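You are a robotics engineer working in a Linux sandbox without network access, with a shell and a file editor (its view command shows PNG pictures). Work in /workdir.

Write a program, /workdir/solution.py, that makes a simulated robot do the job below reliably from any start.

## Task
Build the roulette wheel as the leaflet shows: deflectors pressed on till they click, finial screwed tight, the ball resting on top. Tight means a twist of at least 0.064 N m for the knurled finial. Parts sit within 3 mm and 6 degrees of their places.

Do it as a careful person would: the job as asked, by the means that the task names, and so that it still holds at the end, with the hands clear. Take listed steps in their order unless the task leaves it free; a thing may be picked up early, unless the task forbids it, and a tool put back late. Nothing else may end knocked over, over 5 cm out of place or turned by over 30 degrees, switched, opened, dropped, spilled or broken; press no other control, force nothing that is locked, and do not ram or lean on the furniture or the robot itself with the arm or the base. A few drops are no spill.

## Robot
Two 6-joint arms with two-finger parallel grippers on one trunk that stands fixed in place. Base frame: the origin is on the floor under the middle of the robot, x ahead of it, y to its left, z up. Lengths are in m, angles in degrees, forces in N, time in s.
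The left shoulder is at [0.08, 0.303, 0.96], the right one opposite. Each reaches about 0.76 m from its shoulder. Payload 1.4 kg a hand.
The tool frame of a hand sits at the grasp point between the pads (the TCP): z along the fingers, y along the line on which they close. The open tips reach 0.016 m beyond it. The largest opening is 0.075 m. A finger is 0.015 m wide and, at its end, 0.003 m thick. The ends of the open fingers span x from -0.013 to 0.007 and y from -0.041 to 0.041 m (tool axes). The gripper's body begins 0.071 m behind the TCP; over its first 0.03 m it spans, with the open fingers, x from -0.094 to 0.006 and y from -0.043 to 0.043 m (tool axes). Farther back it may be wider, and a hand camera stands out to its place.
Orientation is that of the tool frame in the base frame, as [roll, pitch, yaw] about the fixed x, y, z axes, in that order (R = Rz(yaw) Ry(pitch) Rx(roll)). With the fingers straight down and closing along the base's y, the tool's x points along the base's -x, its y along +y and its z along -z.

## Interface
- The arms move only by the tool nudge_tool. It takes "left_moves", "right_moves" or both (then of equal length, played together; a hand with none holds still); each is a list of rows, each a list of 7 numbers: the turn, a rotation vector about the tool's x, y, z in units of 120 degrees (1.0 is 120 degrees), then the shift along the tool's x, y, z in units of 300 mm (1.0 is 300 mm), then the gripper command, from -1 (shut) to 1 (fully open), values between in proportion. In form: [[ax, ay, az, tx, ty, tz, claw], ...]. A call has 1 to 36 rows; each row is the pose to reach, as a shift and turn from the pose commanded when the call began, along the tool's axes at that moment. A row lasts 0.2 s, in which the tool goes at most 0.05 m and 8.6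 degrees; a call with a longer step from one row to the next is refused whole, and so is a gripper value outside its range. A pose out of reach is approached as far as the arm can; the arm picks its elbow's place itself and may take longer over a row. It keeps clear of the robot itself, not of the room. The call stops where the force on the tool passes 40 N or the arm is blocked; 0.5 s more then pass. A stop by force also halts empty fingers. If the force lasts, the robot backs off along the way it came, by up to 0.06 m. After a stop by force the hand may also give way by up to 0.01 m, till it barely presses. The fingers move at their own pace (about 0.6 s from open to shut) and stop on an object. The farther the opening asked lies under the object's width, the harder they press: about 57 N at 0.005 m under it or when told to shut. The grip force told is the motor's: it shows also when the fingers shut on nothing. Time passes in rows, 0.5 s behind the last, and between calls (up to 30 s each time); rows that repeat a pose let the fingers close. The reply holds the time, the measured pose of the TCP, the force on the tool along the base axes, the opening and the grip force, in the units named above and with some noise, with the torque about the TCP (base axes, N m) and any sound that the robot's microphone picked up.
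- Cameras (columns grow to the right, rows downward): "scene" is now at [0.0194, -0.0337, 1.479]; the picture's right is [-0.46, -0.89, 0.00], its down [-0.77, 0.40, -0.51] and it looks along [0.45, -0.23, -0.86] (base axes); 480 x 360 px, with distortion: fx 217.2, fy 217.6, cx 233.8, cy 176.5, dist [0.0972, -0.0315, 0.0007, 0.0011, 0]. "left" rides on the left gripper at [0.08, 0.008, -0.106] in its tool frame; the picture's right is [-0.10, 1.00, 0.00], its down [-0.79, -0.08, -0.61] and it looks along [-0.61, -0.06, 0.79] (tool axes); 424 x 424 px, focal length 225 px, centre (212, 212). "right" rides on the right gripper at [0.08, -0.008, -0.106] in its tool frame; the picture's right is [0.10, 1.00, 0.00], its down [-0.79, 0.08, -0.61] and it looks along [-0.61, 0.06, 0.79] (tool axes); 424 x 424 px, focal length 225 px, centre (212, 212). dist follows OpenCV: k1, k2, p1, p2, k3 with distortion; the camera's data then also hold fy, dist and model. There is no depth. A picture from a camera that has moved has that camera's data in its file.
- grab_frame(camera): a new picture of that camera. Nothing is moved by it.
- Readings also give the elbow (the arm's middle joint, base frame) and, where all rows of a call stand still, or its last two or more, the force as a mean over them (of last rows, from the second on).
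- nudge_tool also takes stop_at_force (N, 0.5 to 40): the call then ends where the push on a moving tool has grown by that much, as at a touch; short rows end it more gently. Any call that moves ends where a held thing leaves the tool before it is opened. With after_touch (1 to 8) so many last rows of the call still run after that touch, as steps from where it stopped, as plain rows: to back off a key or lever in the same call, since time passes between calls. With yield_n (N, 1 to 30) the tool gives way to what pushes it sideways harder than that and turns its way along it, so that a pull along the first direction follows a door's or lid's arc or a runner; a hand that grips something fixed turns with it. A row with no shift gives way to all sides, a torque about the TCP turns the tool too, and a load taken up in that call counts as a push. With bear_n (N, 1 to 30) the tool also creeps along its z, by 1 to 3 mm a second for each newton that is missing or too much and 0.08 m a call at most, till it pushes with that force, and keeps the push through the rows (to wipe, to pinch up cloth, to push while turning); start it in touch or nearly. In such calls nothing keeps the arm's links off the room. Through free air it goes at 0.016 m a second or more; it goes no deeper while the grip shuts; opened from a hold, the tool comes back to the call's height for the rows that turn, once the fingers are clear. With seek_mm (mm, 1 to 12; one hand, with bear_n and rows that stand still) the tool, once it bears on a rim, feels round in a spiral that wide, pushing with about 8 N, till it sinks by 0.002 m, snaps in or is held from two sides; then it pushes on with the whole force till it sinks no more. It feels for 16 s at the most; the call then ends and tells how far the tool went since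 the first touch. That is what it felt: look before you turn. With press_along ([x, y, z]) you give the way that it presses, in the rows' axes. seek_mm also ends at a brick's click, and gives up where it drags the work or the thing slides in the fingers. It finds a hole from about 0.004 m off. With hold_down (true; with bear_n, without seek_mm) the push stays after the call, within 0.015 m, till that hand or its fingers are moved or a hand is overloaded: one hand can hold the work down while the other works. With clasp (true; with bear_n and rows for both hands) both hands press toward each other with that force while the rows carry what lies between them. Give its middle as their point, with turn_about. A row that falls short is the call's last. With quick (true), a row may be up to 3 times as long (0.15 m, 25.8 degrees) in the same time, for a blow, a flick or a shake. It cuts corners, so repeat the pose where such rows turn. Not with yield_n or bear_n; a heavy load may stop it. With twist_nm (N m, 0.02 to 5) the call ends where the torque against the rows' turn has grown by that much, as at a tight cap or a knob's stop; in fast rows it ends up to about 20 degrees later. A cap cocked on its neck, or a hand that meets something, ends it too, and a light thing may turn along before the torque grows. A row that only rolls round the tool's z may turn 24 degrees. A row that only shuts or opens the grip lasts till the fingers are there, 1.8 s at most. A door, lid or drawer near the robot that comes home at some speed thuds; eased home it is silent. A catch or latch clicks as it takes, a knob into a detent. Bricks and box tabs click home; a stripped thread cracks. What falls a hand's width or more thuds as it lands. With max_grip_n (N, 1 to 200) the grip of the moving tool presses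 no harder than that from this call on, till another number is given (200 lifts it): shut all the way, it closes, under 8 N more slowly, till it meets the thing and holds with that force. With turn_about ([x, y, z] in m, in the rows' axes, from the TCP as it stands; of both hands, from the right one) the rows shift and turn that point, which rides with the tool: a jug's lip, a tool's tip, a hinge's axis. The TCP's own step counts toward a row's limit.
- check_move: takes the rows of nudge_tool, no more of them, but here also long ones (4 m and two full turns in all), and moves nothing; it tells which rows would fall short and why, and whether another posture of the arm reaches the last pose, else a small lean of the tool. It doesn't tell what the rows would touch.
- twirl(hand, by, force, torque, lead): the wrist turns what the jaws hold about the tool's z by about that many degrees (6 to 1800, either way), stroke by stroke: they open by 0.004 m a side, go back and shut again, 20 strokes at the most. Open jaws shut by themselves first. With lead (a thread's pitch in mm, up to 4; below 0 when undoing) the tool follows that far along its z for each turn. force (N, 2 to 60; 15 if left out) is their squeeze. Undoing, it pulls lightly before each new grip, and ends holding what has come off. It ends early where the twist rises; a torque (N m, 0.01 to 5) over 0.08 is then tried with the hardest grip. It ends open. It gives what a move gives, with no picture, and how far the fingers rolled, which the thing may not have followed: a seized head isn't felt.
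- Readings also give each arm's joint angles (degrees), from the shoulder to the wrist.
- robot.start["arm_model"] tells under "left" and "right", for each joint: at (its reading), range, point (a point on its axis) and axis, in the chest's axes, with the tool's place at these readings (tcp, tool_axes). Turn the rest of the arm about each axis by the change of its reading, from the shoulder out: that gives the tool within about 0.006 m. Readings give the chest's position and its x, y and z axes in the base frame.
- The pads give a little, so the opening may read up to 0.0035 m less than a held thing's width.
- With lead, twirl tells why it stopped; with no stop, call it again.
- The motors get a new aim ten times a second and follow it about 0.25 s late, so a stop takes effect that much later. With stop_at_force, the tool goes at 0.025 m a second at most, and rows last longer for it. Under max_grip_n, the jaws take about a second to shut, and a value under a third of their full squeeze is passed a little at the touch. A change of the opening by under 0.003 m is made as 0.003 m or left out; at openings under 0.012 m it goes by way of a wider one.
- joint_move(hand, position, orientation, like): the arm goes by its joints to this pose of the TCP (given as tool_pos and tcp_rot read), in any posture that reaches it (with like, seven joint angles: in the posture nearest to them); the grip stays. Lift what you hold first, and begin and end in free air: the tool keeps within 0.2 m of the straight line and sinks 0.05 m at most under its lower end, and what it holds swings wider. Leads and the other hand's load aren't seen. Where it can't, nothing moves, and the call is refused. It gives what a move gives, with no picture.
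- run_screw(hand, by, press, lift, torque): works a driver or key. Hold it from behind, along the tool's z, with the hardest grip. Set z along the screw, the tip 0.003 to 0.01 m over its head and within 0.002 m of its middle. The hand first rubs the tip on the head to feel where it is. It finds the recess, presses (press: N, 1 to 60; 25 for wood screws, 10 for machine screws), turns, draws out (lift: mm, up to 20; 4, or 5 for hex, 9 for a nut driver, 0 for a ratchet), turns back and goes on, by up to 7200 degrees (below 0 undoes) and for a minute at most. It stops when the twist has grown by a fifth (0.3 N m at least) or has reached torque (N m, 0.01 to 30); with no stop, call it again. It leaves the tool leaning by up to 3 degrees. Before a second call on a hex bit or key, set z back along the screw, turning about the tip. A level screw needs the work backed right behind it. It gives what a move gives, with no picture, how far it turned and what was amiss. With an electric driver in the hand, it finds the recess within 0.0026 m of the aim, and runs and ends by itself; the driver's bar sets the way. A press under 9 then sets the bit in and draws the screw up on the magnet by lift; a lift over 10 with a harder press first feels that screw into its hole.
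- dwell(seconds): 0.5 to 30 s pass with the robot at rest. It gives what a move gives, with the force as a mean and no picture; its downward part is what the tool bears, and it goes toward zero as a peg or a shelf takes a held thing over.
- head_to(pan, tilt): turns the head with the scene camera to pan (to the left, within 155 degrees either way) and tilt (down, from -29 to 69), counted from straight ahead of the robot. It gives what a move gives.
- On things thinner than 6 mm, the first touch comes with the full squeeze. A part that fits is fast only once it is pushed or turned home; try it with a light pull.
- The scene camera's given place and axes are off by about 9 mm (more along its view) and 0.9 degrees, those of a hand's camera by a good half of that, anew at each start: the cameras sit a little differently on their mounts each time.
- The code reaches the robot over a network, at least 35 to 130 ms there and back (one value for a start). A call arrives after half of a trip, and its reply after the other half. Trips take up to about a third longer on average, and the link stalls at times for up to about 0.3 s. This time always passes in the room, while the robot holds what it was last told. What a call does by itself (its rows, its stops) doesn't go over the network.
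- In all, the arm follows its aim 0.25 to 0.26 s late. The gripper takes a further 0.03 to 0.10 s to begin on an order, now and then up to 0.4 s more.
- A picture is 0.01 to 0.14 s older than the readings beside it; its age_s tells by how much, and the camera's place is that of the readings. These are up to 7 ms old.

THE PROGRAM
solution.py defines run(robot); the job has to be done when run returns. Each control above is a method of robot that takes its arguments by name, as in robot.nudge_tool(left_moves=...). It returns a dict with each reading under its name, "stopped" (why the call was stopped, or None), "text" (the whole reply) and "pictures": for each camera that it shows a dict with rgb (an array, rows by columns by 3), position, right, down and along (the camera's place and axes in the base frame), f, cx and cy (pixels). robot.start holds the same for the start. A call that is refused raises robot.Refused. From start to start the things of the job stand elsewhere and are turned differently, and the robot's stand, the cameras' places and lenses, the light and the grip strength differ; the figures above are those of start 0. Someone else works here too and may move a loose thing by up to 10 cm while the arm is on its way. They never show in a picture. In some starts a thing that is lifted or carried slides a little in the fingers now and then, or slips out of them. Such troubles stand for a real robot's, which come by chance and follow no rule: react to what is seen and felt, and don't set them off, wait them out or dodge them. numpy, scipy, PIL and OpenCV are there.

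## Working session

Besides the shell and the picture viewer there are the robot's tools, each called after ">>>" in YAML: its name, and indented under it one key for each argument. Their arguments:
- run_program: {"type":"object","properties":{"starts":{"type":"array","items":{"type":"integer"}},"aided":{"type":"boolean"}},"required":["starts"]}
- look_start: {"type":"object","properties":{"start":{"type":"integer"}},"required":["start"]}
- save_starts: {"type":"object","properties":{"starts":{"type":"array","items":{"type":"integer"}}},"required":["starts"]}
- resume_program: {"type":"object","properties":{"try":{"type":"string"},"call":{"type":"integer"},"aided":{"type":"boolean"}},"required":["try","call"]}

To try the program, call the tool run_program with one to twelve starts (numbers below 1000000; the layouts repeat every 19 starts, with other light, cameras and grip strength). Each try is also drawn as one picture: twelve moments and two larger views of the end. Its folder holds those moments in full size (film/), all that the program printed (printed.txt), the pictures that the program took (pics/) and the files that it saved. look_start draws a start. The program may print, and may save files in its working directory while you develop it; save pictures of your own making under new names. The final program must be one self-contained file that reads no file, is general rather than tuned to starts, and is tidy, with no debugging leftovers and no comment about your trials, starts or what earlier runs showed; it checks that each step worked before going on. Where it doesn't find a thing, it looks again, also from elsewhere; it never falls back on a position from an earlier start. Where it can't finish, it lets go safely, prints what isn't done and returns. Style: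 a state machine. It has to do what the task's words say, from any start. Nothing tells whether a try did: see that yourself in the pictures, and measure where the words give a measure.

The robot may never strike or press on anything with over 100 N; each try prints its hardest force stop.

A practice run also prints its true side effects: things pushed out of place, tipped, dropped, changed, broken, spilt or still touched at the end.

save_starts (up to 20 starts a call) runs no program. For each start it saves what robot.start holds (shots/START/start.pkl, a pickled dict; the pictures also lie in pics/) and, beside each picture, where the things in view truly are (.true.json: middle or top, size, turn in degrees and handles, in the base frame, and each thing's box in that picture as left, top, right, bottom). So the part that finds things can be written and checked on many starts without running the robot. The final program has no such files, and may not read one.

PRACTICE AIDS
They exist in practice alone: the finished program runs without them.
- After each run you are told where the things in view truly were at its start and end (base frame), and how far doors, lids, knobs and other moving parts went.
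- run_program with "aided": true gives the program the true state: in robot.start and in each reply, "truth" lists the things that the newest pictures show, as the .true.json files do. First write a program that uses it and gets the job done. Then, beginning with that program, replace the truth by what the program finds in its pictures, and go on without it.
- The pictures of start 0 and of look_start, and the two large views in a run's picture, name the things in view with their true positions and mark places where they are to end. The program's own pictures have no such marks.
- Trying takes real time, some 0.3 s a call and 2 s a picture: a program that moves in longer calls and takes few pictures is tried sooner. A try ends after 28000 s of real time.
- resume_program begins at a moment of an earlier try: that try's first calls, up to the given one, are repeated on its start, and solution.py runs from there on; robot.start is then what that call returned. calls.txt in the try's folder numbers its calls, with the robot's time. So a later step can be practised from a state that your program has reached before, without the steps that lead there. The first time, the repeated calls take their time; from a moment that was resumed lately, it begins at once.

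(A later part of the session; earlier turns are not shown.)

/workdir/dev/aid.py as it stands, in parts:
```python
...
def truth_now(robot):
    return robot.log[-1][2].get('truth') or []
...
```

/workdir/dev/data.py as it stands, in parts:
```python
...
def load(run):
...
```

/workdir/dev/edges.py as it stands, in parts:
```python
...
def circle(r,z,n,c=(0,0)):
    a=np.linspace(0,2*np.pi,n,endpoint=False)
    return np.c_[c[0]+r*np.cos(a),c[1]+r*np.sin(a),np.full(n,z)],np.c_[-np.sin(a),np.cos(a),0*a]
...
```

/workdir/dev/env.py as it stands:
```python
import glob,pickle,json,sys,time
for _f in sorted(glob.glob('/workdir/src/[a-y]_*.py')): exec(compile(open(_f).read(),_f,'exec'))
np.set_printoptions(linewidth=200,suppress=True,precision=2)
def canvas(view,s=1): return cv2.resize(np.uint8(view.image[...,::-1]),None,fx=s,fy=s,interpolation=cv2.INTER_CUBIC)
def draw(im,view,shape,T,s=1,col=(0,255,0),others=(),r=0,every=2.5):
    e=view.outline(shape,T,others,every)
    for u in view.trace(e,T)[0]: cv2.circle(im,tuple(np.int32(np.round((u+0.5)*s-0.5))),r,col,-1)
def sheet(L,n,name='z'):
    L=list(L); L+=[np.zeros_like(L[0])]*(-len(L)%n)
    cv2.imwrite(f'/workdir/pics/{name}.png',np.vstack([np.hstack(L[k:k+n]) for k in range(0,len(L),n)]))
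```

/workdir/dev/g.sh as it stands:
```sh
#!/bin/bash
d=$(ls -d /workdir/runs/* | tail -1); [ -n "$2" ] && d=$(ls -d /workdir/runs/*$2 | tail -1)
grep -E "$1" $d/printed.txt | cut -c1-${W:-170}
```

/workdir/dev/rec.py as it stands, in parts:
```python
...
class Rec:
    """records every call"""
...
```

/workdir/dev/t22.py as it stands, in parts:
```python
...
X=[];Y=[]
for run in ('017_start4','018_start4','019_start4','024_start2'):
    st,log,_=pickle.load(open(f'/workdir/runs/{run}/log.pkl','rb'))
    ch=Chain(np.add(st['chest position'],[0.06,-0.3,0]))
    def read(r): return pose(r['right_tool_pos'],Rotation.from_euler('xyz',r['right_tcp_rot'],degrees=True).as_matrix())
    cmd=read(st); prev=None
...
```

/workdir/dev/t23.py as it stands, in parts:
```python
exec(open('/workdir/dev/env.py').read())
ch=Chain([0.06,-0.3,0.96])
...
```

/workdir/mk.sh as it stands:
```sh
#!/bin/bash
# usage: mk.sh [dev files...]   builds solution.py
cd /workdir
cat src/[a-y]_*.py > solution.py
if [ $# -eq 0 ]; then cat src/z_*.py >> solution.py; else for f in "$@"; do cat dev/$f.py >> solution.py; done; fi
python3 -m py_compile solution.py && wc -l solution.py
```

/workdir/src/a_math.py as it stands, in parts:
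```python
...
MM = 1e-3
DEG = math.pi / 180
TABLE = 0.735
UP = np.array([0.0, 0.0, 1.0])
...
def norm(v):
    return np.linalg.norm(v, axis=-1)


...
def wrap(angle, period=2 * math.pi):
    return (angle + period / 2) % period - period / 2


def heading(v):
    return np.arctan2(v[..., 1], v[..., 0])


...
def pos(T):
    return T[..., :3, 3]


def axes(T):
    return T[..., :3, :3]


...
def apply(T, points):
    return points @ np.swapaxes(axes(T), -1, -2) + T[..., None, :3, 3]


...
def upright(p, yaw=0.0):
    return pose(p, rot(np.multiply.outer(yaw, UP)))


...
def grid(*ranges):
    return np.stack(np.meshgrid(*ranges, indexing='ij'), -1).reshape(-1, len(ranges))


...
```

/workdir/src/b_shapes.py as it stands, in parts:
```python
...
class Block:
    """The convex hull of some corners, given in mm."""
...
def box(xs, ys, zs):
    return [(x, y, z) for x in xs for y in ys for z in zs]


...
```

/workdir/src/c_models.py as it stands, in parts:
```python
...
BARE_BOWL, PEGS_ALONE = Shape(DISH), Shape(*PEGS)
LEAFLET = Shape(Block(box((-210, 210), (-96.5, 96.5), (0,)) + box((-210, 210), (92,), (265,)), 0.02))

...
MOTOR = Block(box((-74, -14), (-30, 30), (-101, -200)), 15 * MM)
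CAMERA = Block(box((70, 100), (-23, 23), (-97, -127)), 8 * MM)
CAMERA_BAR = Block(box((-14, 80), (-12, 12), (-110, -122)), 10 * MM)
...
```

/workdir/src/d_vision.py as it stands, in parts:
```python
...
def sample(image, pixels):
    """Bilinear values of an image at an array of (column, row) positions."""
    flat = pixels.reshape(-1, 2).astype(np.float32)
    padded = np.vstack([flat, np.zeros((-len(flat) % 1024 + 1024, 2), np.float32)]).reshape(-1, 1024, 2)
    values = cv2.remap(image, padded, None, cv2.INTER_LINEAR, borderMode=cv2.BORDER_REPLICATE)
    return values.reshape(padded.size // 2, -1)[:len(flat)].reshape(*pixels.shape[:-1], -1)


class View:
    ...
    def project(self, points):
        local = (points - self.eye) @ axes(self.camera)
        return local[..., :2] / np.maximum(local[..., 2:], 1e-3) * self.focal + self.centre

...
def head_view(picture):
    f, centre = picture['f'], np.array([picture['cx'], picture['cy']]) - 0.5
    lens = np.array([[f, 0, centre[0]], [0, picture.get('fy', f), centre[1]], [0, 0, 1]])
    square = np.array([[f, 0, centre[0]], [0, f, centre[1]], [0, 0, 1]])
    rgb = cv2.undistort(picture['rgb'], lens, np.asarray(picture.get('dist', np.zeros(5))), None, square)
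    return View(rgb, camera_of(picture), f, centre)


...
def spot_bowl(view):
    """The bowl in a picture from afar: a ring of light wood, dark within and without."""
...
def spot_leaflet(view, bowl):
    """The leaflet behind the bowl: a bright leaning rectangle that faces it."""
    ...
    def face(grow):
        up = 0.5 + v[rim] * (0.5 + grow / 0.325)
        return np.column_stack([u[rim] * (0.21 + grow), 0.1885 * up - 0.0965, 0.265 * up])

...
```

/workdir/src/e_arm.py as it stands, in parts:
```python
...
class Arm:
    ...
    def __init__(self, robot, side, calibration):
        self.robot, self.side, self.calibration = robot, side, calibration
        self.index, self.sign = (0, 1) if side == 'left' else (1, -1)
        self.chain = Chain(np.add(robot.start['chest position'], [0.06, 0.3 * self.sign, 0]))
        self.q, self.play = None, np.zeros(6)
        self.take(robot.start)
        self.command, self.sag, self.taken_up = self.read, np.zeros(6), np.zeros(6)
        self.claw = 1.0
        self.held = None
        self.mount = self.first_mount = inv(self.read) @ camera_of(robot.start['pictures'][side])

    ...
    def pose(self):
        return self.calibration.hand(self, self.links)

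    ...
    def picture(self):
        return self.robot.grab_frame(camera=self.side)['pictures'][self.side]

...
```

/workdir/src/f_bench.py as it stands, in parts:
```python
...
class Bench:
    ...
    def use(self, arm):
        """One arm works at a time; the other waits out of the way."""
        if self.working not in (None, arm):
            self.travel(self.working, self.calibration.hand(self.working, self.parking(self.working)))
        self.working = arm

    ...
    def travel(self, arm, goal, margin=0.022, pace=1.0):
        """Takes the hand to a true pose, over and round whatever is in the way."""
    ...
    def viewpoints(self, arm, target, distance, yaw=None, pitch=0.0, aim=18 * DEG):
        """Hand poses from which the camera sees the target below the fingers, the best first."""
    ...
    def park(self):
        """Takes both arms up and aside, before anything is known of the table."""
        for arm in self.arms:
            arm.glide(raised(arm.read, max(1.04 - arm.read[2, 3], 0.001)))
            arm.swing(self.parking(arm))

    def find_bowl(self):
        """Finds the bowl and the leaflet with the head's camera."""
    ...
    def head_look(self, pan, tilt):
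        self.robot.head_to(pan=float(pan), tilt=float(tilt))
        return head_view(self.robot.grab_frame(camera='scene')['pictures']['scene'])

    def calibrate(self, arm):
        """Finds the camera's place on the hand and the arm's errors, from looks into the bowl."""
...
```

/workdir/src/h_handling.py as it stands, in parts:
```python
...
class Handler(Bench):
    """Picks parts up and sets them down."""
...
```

>>> run_program:
  starts: [3]
  aided: true

```text
start 3: the program ran to its end; ended at 245 s after 140 calls; force stops 0; side effects: none; picture: runs/028_start3/film.png
truly, at the start (base frame, m): roulette bowl middle [0.367, -0.317, 0.797], turned -92.0 degrees; white spacer middle [0.429, -0.496, 0.741], turned -48.0 degrees; numbered wheel middle [0.429, -0.66, 0.752], turned -112.0 degrees; wooden cone middle [0.346, -0.102, 0.755], turned -86.0 degrees; brass turret middle [0.571, -0.101, 0.747], turned -62.0 degrees; cross handle middle [0.421, -0.065, 0.74], turned -60.0 degrees; red collar middle [0.575, -0.143, 0.738], turned 55.0 degrees; roulette ball middle [0.258, -0.502, 0.753], turned -112.0 degrees; knurled finial middle [0.258, -0.124, 0.747], turned 122.0 degrees; diamond deflector middle [0.368, -0.144, 0.74], turned -157.0 degrees; diamond deflector middle [0.44, 0.014, 0.74], turned -98.0 degrees; diamond deflector middle [0.384, 0.105, 0.74], turned 0.0 degrees; diamond deflector middle [0.541, -0.01, 0.74], turned 96.0 degrees; ball stand middle [0.258, -0.502, 0.741], turned -112.0 degrees; roulette leaflet middle [0.696, -0.4, 0.868], turned -93.0 degrees; brown chip carrier middle [0.506, 0.72, 0.87], turned -60.0 degrees
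truly, at the end (base frame, m): roulette bowl middle [0.367, -0.317, 0.797], turned -92.0 degrees; white spacer middle [0.429, -0.496, 0.741], turned -48.0 degrees; ball bearing middle [0.265, -0.645, 0.74], turned 24.0 degrees; numbered wheel middle [0.429, -0.66, 0.752], turned -112.0 degrees; wooden cone middle [0.346, -0.102, 0.755], turned -86.0 degrees; brass turret middle [0.571, -0.101, 0.747], turned -62.0 degrees; cross handle middle [0.421, -0.065, 0.74], turned -60.0 degrees; roulette ball middle [0.258, -0.502, 0.753], turned -112.0 degrees; knurled finial middle [0.258, -0.124, 0.747], turned 122.0 degrees; diamond deflector middle [0.44, 0.014, 0.74], turned -98.0 degrees; diamond deflector middle [0.384, 0.105, 0.74], turned 0.0 degrees; diamond deflector middle [0.541, -0.01, 0.74], turned 96.0 degrees; card case middle [0.752, 0.452, 0.77], turned -70.0 degrees; ball stand middle [0.258, -0.502, 0.741], turned -112.0 degrees
  0.19  5.73 -0.01 -0.17  0.09] [-5.8  1.1  7.1]
CAM 64 20 true pitch 64.13 tcp 34.66 model -14.58 [100. -23. -97.] [ 2.06  1.07 10.65  0.26 -0.15  0.5 ] [-5.1 -0.9  9. ]
CAM 64 -20 true pitch 64.31 tcp 37.89 model -11.75 [100.  23. -97.] [ 2.04 -2.21 13.88 -0.38 -0.28 -0.72] [-6.8  2.  11.9]
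CAM 70 45 true pitch 70.52 tcp 29.70 model -19.77 [100. -23. -97.] [ 2.83  1.23  6.15  0.15 -0.53  0.51] [-3.1 -0.5  3.1]
CAM 70 -45 true pitch 70.21 tcp 39.87 model -8.94 [100.  23. -97.] [ 2.64 -0.34  6.32 -0.22 -0.2  -0.28] [-3.5  1.6  4.5]
CAM 70 90 true pitch 71.83 tcp 20.09 model -5.59 [  6. -46. -58.] [ 5.37 -0.97 11.7  -0.66 -1.79  0.05] [-1.1  0.6  3.2]
CAM 80 90 true pitch 82.42 tcp 34.28 model -3.74 [  6. -46. -58.] [ 4.79 -0.28 14.05 -1.02 -2.34  0.09] [-2.9  0.1  5. ]
CAM 30 0 true pitch 29.86 tcp 18.69 model 1.62 [ 6.4  3.  16. ] [ 0.07  0.22  6.63 -0.1   0.15  0.12] [-4.7  0.6  3.6]
```

```bash
cd /workdir; W=170 dev/g.sh "CAM|spot|Error|Trouble"
```

```text
spot [0.64 0.25 0.73] 0.5787716504182016
CAM 30 0 true pitch 30.55 tcp 18.82 model 1.79 [ 6.4 -3.  16. ] [ 2.94 -0.33  6.76 -0.04 -0.55  0.16] [-0.6 -0.4  2.8]
CAM 45 0 true pitch 45.11 tcp 17.73 model 1.90 [ 6.4 -3.  16. ] [ 0.6   0.4   6.89  0.02 -0.11 -0.07] [-4.8  1.   5.2]
CAM 52 0 true pitch 53.28 tcp 16.41 model -5.77 [100. -23. -97.] [ 5.49 -0.45 12.33 -0.08 -1.28 -0.02] [-7.4 -0.3  6.3]
CAM 58 0 true pitch 57.18 tcp 20.68 model -10.80 [100. -23. -97.] [ 1.58 -0.1  12.28  0.1   0.81 -0.  ] [-6.7 -0.1 11.2]
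CAM 64 0 true pitch 64.07 tcp 40.56 model -6.97 [100.  23. -97.] [ 0.63  0.36  8.2  -0.01 -0.07  0.13] [-6.1  0.2  7.8]
CAM 70 0 true pitch 69.77 tcp 55.61 model -4.68 [100. -23. -97.] [ 0.83 -0.26  9.82  0.02  0.23  0.06] [-8.3  0.8 11.5]
CAM 80 0 true pitch 80.17 tcp 82.36 model 0.40 [100. -23. -97.] [ 0.56  0.19  5.73 -0.01 -0.17  0.09] [-5.8  1.1  7.1]
CAM 64 20 true pitch 64.13 tcp 34.66 model -14.58 [100. -23. -97.] [ 2.06  1.07 10.65  0.26 -0.15  0.5 ] [-5.1 -0.9  9. ]
CAM 64 -20 true pitch 64.31 tcp 37.89 model -11.75 [100.  23. -97.] [ 2.04 -2.21 13.88 -0.38 -0.28 -0.72] [-6.8  2.  11.9]
CAM 70 45 true pitch 70.52 tcp 29.70 model -19.77 [100. -23. -97.] [ 2.83  1.23  6.15  0.15 -0.53  0.51] [-3.1 -0.5  3.1]
CAM 70 -45 true pitch 70.21 tcp 39.87 model -8.94 [100.  23. -97.] [ 2.64 -0.34  6.32 -0.22 -0.2  -0.28] [-3.5  1.6  4.5]
CAM 70 90 true pitch 71.83 tcp 20.09 model -5.59 [  6. -46. -58.] [ 5.37 -0.97 11.7  -0.66 -1.79  0.05] [-1.1  0.6  3.2]
CAM 80 90 true pitch 82.42 tcp 34.28 model -3.74 [  6. -46. -58.] [ 4.79 -0.28 14.05 -1.02 -2.34  0.09] [-2.9  0.1  5. ]
CAM 30 0 true pitch 29.86 tcp 18.69 model 1.62 [ 6.4  3.  16. ] [ 0.07  0.22  6.63 -0.1   0.15  0.12] [-4.7  0.6  3.6]
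```

```bash
cd /workdir; cat > dev/t24.py <<'E'
exec(open('/workdir/dev/env.py').read())
L=[]
for run in ('026_start3','024_start2'):
    st,log,_=pickle.load(open(f'/workdir/runs/{run}/log.pkl','rb'))
    p=[r['pictures']['scene'] for n,kw,r,_ in log if n=='grab_frame' and 'scene' in r['pictures']][0]
    v=head_view(p); xs=np.arange(1.1,0,-0.002); ys=np.arange(0.6,-1.0,-0.002)
    P=grid(xs,ys,[TABLE]).reshape(len(xs),len(ys),3); im=np.uint8(np.clip(sample(v.image,v.project(P))*1.6,0,255))[...,::-1].copy()
    for x in np.arange(0,1.1,0.1):
        for y in np.arange(-0.9,0.6,0.1): cv2.circle(im,(int((0.6-y)/0.002),int((1.1-x)/0.002)),1,(0,255,0),-1)
        cv2.putText(im,f'{x:.1f}',(0,int((1.1-x)/0.002)),0,0.4,(0,255,255))
    for y in np.arange(-0.8,0.6,0.2): cv2.putText(im,f'{y:.1f}',(int((0.6-y)/0.002)-10,12),0,0.4,(0,255,255))
    if run[:3]=='026':
        r=log[-2][2]; T=pose(r['right_tool_pos'],Rotation.from_euler('xyz',r['right_tcp_rot'],degrees=True).as_matrix()); c=apply(T,np.array([[0.103,-0.008,-0.124]]))[0]; print(c)
        cv2.circle(im,(int((0.6-c[1])/0.002),int((1.1-c[0])/0.002)),5,(0,0,255),1)
    L.append(im)
sheet(L,2)
E
python3 dev/t24.py
```

```text
[ 0.2  -0.    0.75]
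```

View /workdir/pics/z.png

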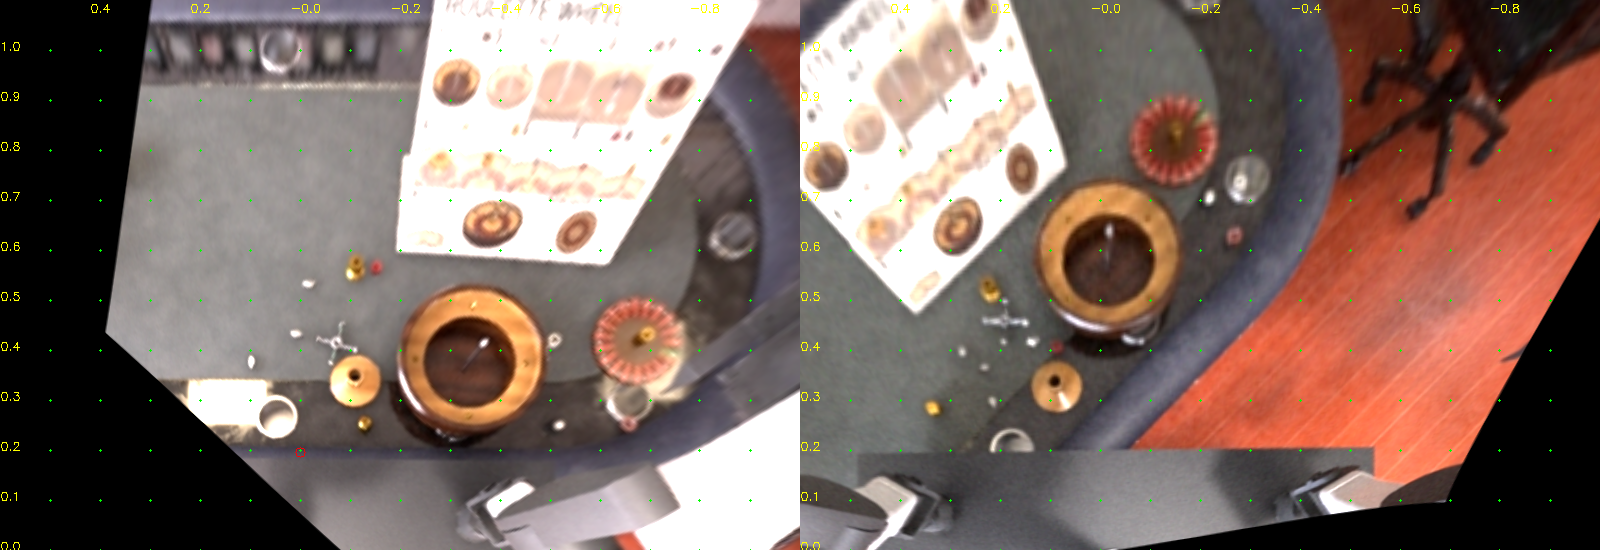

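```bash
cd /workdir; W=120 dev/g.sh "TOUCH|PRESS|TRUTH diam" 017_start4; W=120 dev/g.sh "TOUCH|PRESS" 016_start4 | head -30; awk '/PLAN cone/,/PLAN turret/' runs/019_start4/printed.txt | grep -E "DOWN|aligned" | cut -c1-110
```

```text
TOUCH [-0.75 -0.3   2.91  0.03  0.    0.09] [0.2 0.5 3.3]
PRESS 10 [-0.6   0.27  1.12  0.03  0.    0.17] [-0.8  0.1  8.1] {'heard': 'snap'}
TOUCH [-0.09  0.15  6.05  0.01 -0.1   0.08] [-0.5  1.   2.2]
PRESS 10 [-1.06  0.18  0.98  0.02 -0.1   0.08] [-0.6 -0.4  5.7] {'heard': 'snap'}
TOUCH [ 0.13 -0.02  1.52  0.11  0.17 -0.05] [ 1.  -0.5  1.3]
PRESS 10 [-0.03 -0.69  0.9  -0.11  0.04 -0.26] [-2.1  0.6  9.5] 
PRESS 20 [-0.03 -0.29 -0.69 -0.12  0.04 -0.26] [-1.2 -0.2 15.4] {'heard': 'snap'}
TOUCH [ 0.83  0.39  5.38 -0.19 -0.08  0.19] [-1.   1.1  7.4]
PRESS 10 [ 0.92 -0.    4.98 -0.19  0.03  0.75] [-3.   2.5 22.8] 
TOUCH [-0.37 -0.23  1.47  0.04  0.08 -0.01] [-0.2  0.5  3.3]
PRESS 10 [-0.02 -0.24 -0.16 -0.01  0.16 -0.09] [-1.8  1.  16.4] {'heard': 'snap'}
  TRUTH diamond deflector [ -1.45 104.07  55.  ] yaw 183.0 tilt 0
  TRUTH diamond deflector [104.07   1.45  55.  ] yaw 182.0 tilt 0
  TRUTH diamond deflector [   0.45 -104.12   55.  ] yaw 0.0 tilt 0
  TRUTH diamond deflector [-104.12   -0.45   55.  ] yaw -1.0 tilt 0
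aligned 96.00 [-0.81 -0.1  -0.97  0.15  0.39  0.02]
aligned 87.00 [ 0.58 -0.83  0.89 -0.1  -0.15 -0.32]
DOWN 78.00 [ 1.   -0.36 77.98 -0.08 -0.05  0.11] [-0.6  0.  -1.3] 
DOWN 74.00 [ 1.99  1.47 73.47  0.43 -0.03  0.13] [-0.4  0.7  0.4] 
DOWN 71.00 [ 2.77  0.22 72.23  0.07 -0.26  0.13] [ 0.3  1.  -0.4] 
DOWN 68.00 [ 1.87  0.24 68.84  0.06 -0.36  0.07] [-0.1  0.  -0.9] 
DOWN 58.00 [ 1.36 -0.02 57.31  0.01 -0.05  0.05] [-0.8 -0.5 -0.9] 
DOWN 29.00 [ 2.04 -1.15 28.96 -0.01 -0.23 -0.16] [ 0.   1.  -1.4] 
DOWN 0.00 [ 6.65 -1.82 20.86 -0.12 -0.9  -0.09] [-0.3  0.5  6.3] 
DOWN -4.00 [ 4.61 -1.59 13.57 -0.1  -0.2  -0.1 ] [-0.3 -0.6 11.1] 
```

```bash
cd /workdir; grep leaflet layouts.txt | head -3; cat > dev/t25.py <<'E'
exec(open('/workdir/dev/env.py').read())
import os
L=[]
for run in sorted(glob.glob('/workdir/runs/01[13]_*'))+['/workdir/runs/026_start3']:
    if not os.path.exists(run+'/log.pkl'): continue
    st,log,_=pickle.load(open(run+'/log.pkl','rb'))
    lf=[t for n,kw,r,_ in log for t in r.get('truth') or [] if 'leaflet' in t['name']]
    r=[r for n,kw,r,_ in log if n=='grab_frame' and 'scene' in r['pictures']]
    if not lf or not r: continue
    r=r[0]; lf=lf[0]; bw=[t for t in r['truth'] if 'bowl' in t['name']][0]; v=head_view(r['pictures']['scene'])
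    p,s=spot_bowl(v); T,c=spot_leaflet(v,p); d=np.array(bw['centre'])-p; d[2]=0
    Tt=upright([*lf['centre'][:2],TABLE],lf['yaw']*DEG)
    print(run[-10:],round(c,2),(pos(T)+d-pos(Tt))@axes(Tt)*1e3,round(wrap(heading(T[:,0])-lf['yaw']*DEG)/DEG,1),'bowl off',d*1e3)
    if len(L)<4:
        im=canvas(v,4); draw(im,v,LEAFLET,pose(pos(Tt)-d,axes(Tt)),4,r=1,every=1.5); draw(im,v,LEAFLET,T,4,col=(0,0,255),r=1,every=1.5); c=np.int32(v.project(pos(Tt)+0.1*UP)*4); L.append(np.pad(im,((400,400),(400,400),(0,0)))[c[1]+100:c[1]+700,c[0]+50:c[0]+750])
sheet(L,2)
E
python3 dev/t25.py
```

```text
  roulette leaflet     [0.68, 0.302, 0.868] [0.42, 0.193, 0.265] yaw -47.0 tilt 0 
  roulette leaflet     [0.696, -0.4, 0.868] [0.42, 0.193, 0.265] yaw -93.0 tilt 0 
  roulette leaflet     [0.738, -0.345, 0.868] [0.42, 0.193, 0.265] yaw -86.0 tilt 0 
011_start0 0.49 [  1.12 -39.87  -7.98] -0.1 bowl off [ 3.39 10.14  0.  ]
11_start12 0.54 [ -2.49 -39.03  -3.36] 0.5 bowl off [4.47 8.09 0.  ]
011_start2 0.55 [ -9.42 -41.15   1.08] 1.2 bowl off [-13.71  16.63   0.  ]
011_start8 0.52 [ -6.67 -34.32   2.2 ] -0.6 bowl off [-1.77  8.54  0.  ]
13_start10 0.51 [ -7.06 -31.76   1.43] -2.4 bowl off [  3.25 -11.46   0.  ]
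13_start11 0.46 [ -3.31 -33.66  -4.13] -2.4 bowl off [-6.93  4.72  0.  ]
13_start13 0.47 [-11.1  -40.08  -3.58] -0.7 bowl off [-10.11  19.76   0.  ]
13_start14 0.51 [ -5.06 -34.42  -2.56] -2.6 bowl off [12.51  8.83  0.  ]
13_start15 0.39 [-12.75 -43.42  -3.07] -2.0 bowl off [  0.2 -17.5   0. ]
13_start16 0.43 [ -5.49 -11.23  10.89] -4.9 bowl off [ 5.17 10.95  0.  ]
13_start17 0.54 [-10.85 -34.04   1.18] -1.9 bowl off [ 9.51 -2.64  0.  ]
13_start18 0.46 [ -4.08 -28.76   4.86] -1.0 bowl off [ 2.28 -0.02  0.  ]
013_start4 0.47 [ -5.66 -38.56   0.  ] -1.2 bowl off [10.1 20.9  0. ]
013_start6 0.45 [ -8.59 -36.4   -3.77] 0.3 bowl off [ 1.13 -7.12  0.  ]
013_start7 0.51 [ -0.4  -28.18   3.34] -2.6 bowl off [-3.03  5.58  0.  ]
013_start9 0.56 [ -2.65 -26.04   1.76] -2.3 bowl off [-9.39 -0.37  0.  ]
026_start3 0.49 [ -3.59 -39.44  -0.2 ] -1.6 bowl off [12.69  4.92  0.  ]
```

View /workdir/pics/z.png

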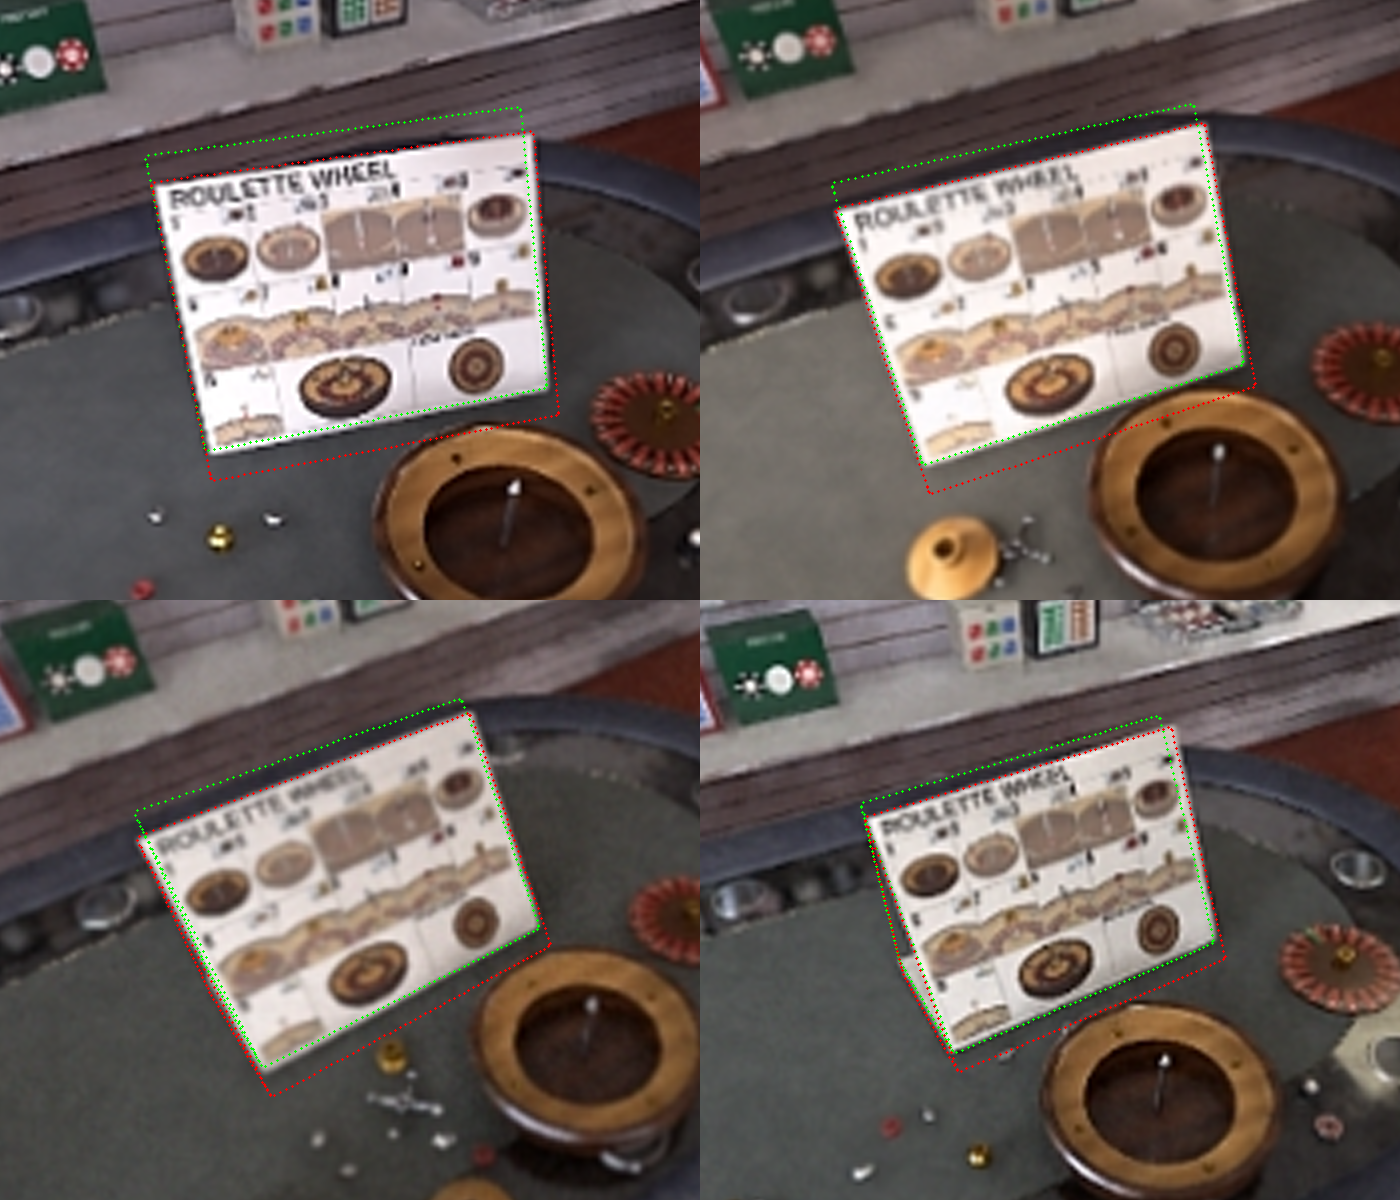

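```bash
cd /workdir; python3 - <<'E'
s=open('src/c_models.py').read()
s=s.replace("box((-210, 210), (92,), (265,))","box((-210, 210), (56.5,), (265,))")
s=s.replace("CAMERA = Block(box((70, 100), (-23, 23), (-97, -127)), 8 * MM)",
"CAMERA = Block(box((103.5,), (-10, 10), (-124, -136)) + box((92,), (-24, 24), (-110, -140))\n               + box((70,), (-28, 28), (-100, -140)), 8 * MM)")
open('src/c_models.py','w').write(s)
s=open('src/d_vision.py').read()
s=s.replace("grow / 0.325","grow / 0.306").replace("0.1885 * up","0.153 * up")
open('src/d_vision.py','w').write(s)
E
python3 dev/t25.py | cut -c1-50
cat > dev/x10.py <<'E'

def run(robot):
    robot=Rec(robot); out=[]
    try:
        b=Handler(robot); b.park(); R,L=b.arms
        def cal(arm):
            try: b.calibrate(arm)
            except Trouble as e: print(e); b.find_bowl(); b.calibrate(arm)
        b.find_bowl(); head=pos(b.bowl.pose).copy(); T0=truth_now(robot)
        cal(R)
        for x,y in ((0.27,0.08),(0.25,-0.1),(-0.22,-0.08),(-0.22,0.13),(-0.42,0.16),(-0.42,-0.06)):
            P=apply(b.bowl.pose,np.array([[x,y,0]]))[0]
            arm=R if norm((P-R.chain.base)[:2])<0.66 or norm(P-R.chain.base)<norm(P-L.chain.base) else L
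            if arm not in b.calibrated: cal(arm)
            b.travel(arm,next(T for T in b.viewpoints(arm,P,0.26) if T[2,3]>TABLE+0.1)); pic=arm.picture()
            out.append(dict(pic=pic,side=arm.side,hand=arm.pose,mount=arm.mount,opening=arm.opening,bowl=b.bowl.pose,leaflet=b.leaflet.pose,truth=truth_now(robot),target=P))
        b.use(None); b.head_look(-30 if head[1]<-0.15 else 0,50)
        pickle.dump((out,T0,truth_now(robot)),open('survey.pkl','wb'))
    except Exception: traceback.print_exc()
    print(' '*1600)
E
./mk.sh rec aid x10
```

```text
011_start0 0.76 [ 3.03 -2.42 -7.98] 0.2 bowl off [
11_start12 0.77 [-0.96 -1.31 -3.36] 0.4 bowl off [
011_start2 0.75 [-6.21 -4.98  1.08] 0.8 bowl off [
011_start8 0.69 [-0.23  1.97  2.2 ] -0.7 bowl off 
13_start10 0.76 [-0.27  1.35  1.43] -0.5 bowl off 
13_start11 0.76 [ 4.16  0.19 -4.13] -1.4 bowl off 
13_start13 0.68 [-1.33 -4.6  -3.58] -0.2 bowl off 
13_start14 0.7 [ 0.01 -0.79 -2.56] -1.8 bowl off [
13_start15 0.73 [ 2.74 -3.65 -3.07] -1.7 bowl off 
13_start16 0.6 [ 4.8   5.6  10.89] 0.8 bowl off [ 
13_start17 0.77 [-3.85  0.73  1.18] -0.7 bowl off 
13_start18 0.72 [0.65 3.74 4.86] -0.9 bowl off [ 2
013_start4 0.69 [ 2.66 -2.95  0.  ] -0.8 bowl off 
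013_start6 0.73 [-5.08  0.12 -3.77] -0.9 bowl off 
013_start7 0.71 [4.39 3.67 3.34] -1.8 bowl off [-3
013_start9 0.74 [2.08 4.17 1.76] -0.5 bowl off [-9
026_start3 0.75 [ 1.8  -1.78 -0.2 ] -1.4 bowl off 
1260 solution.py
```

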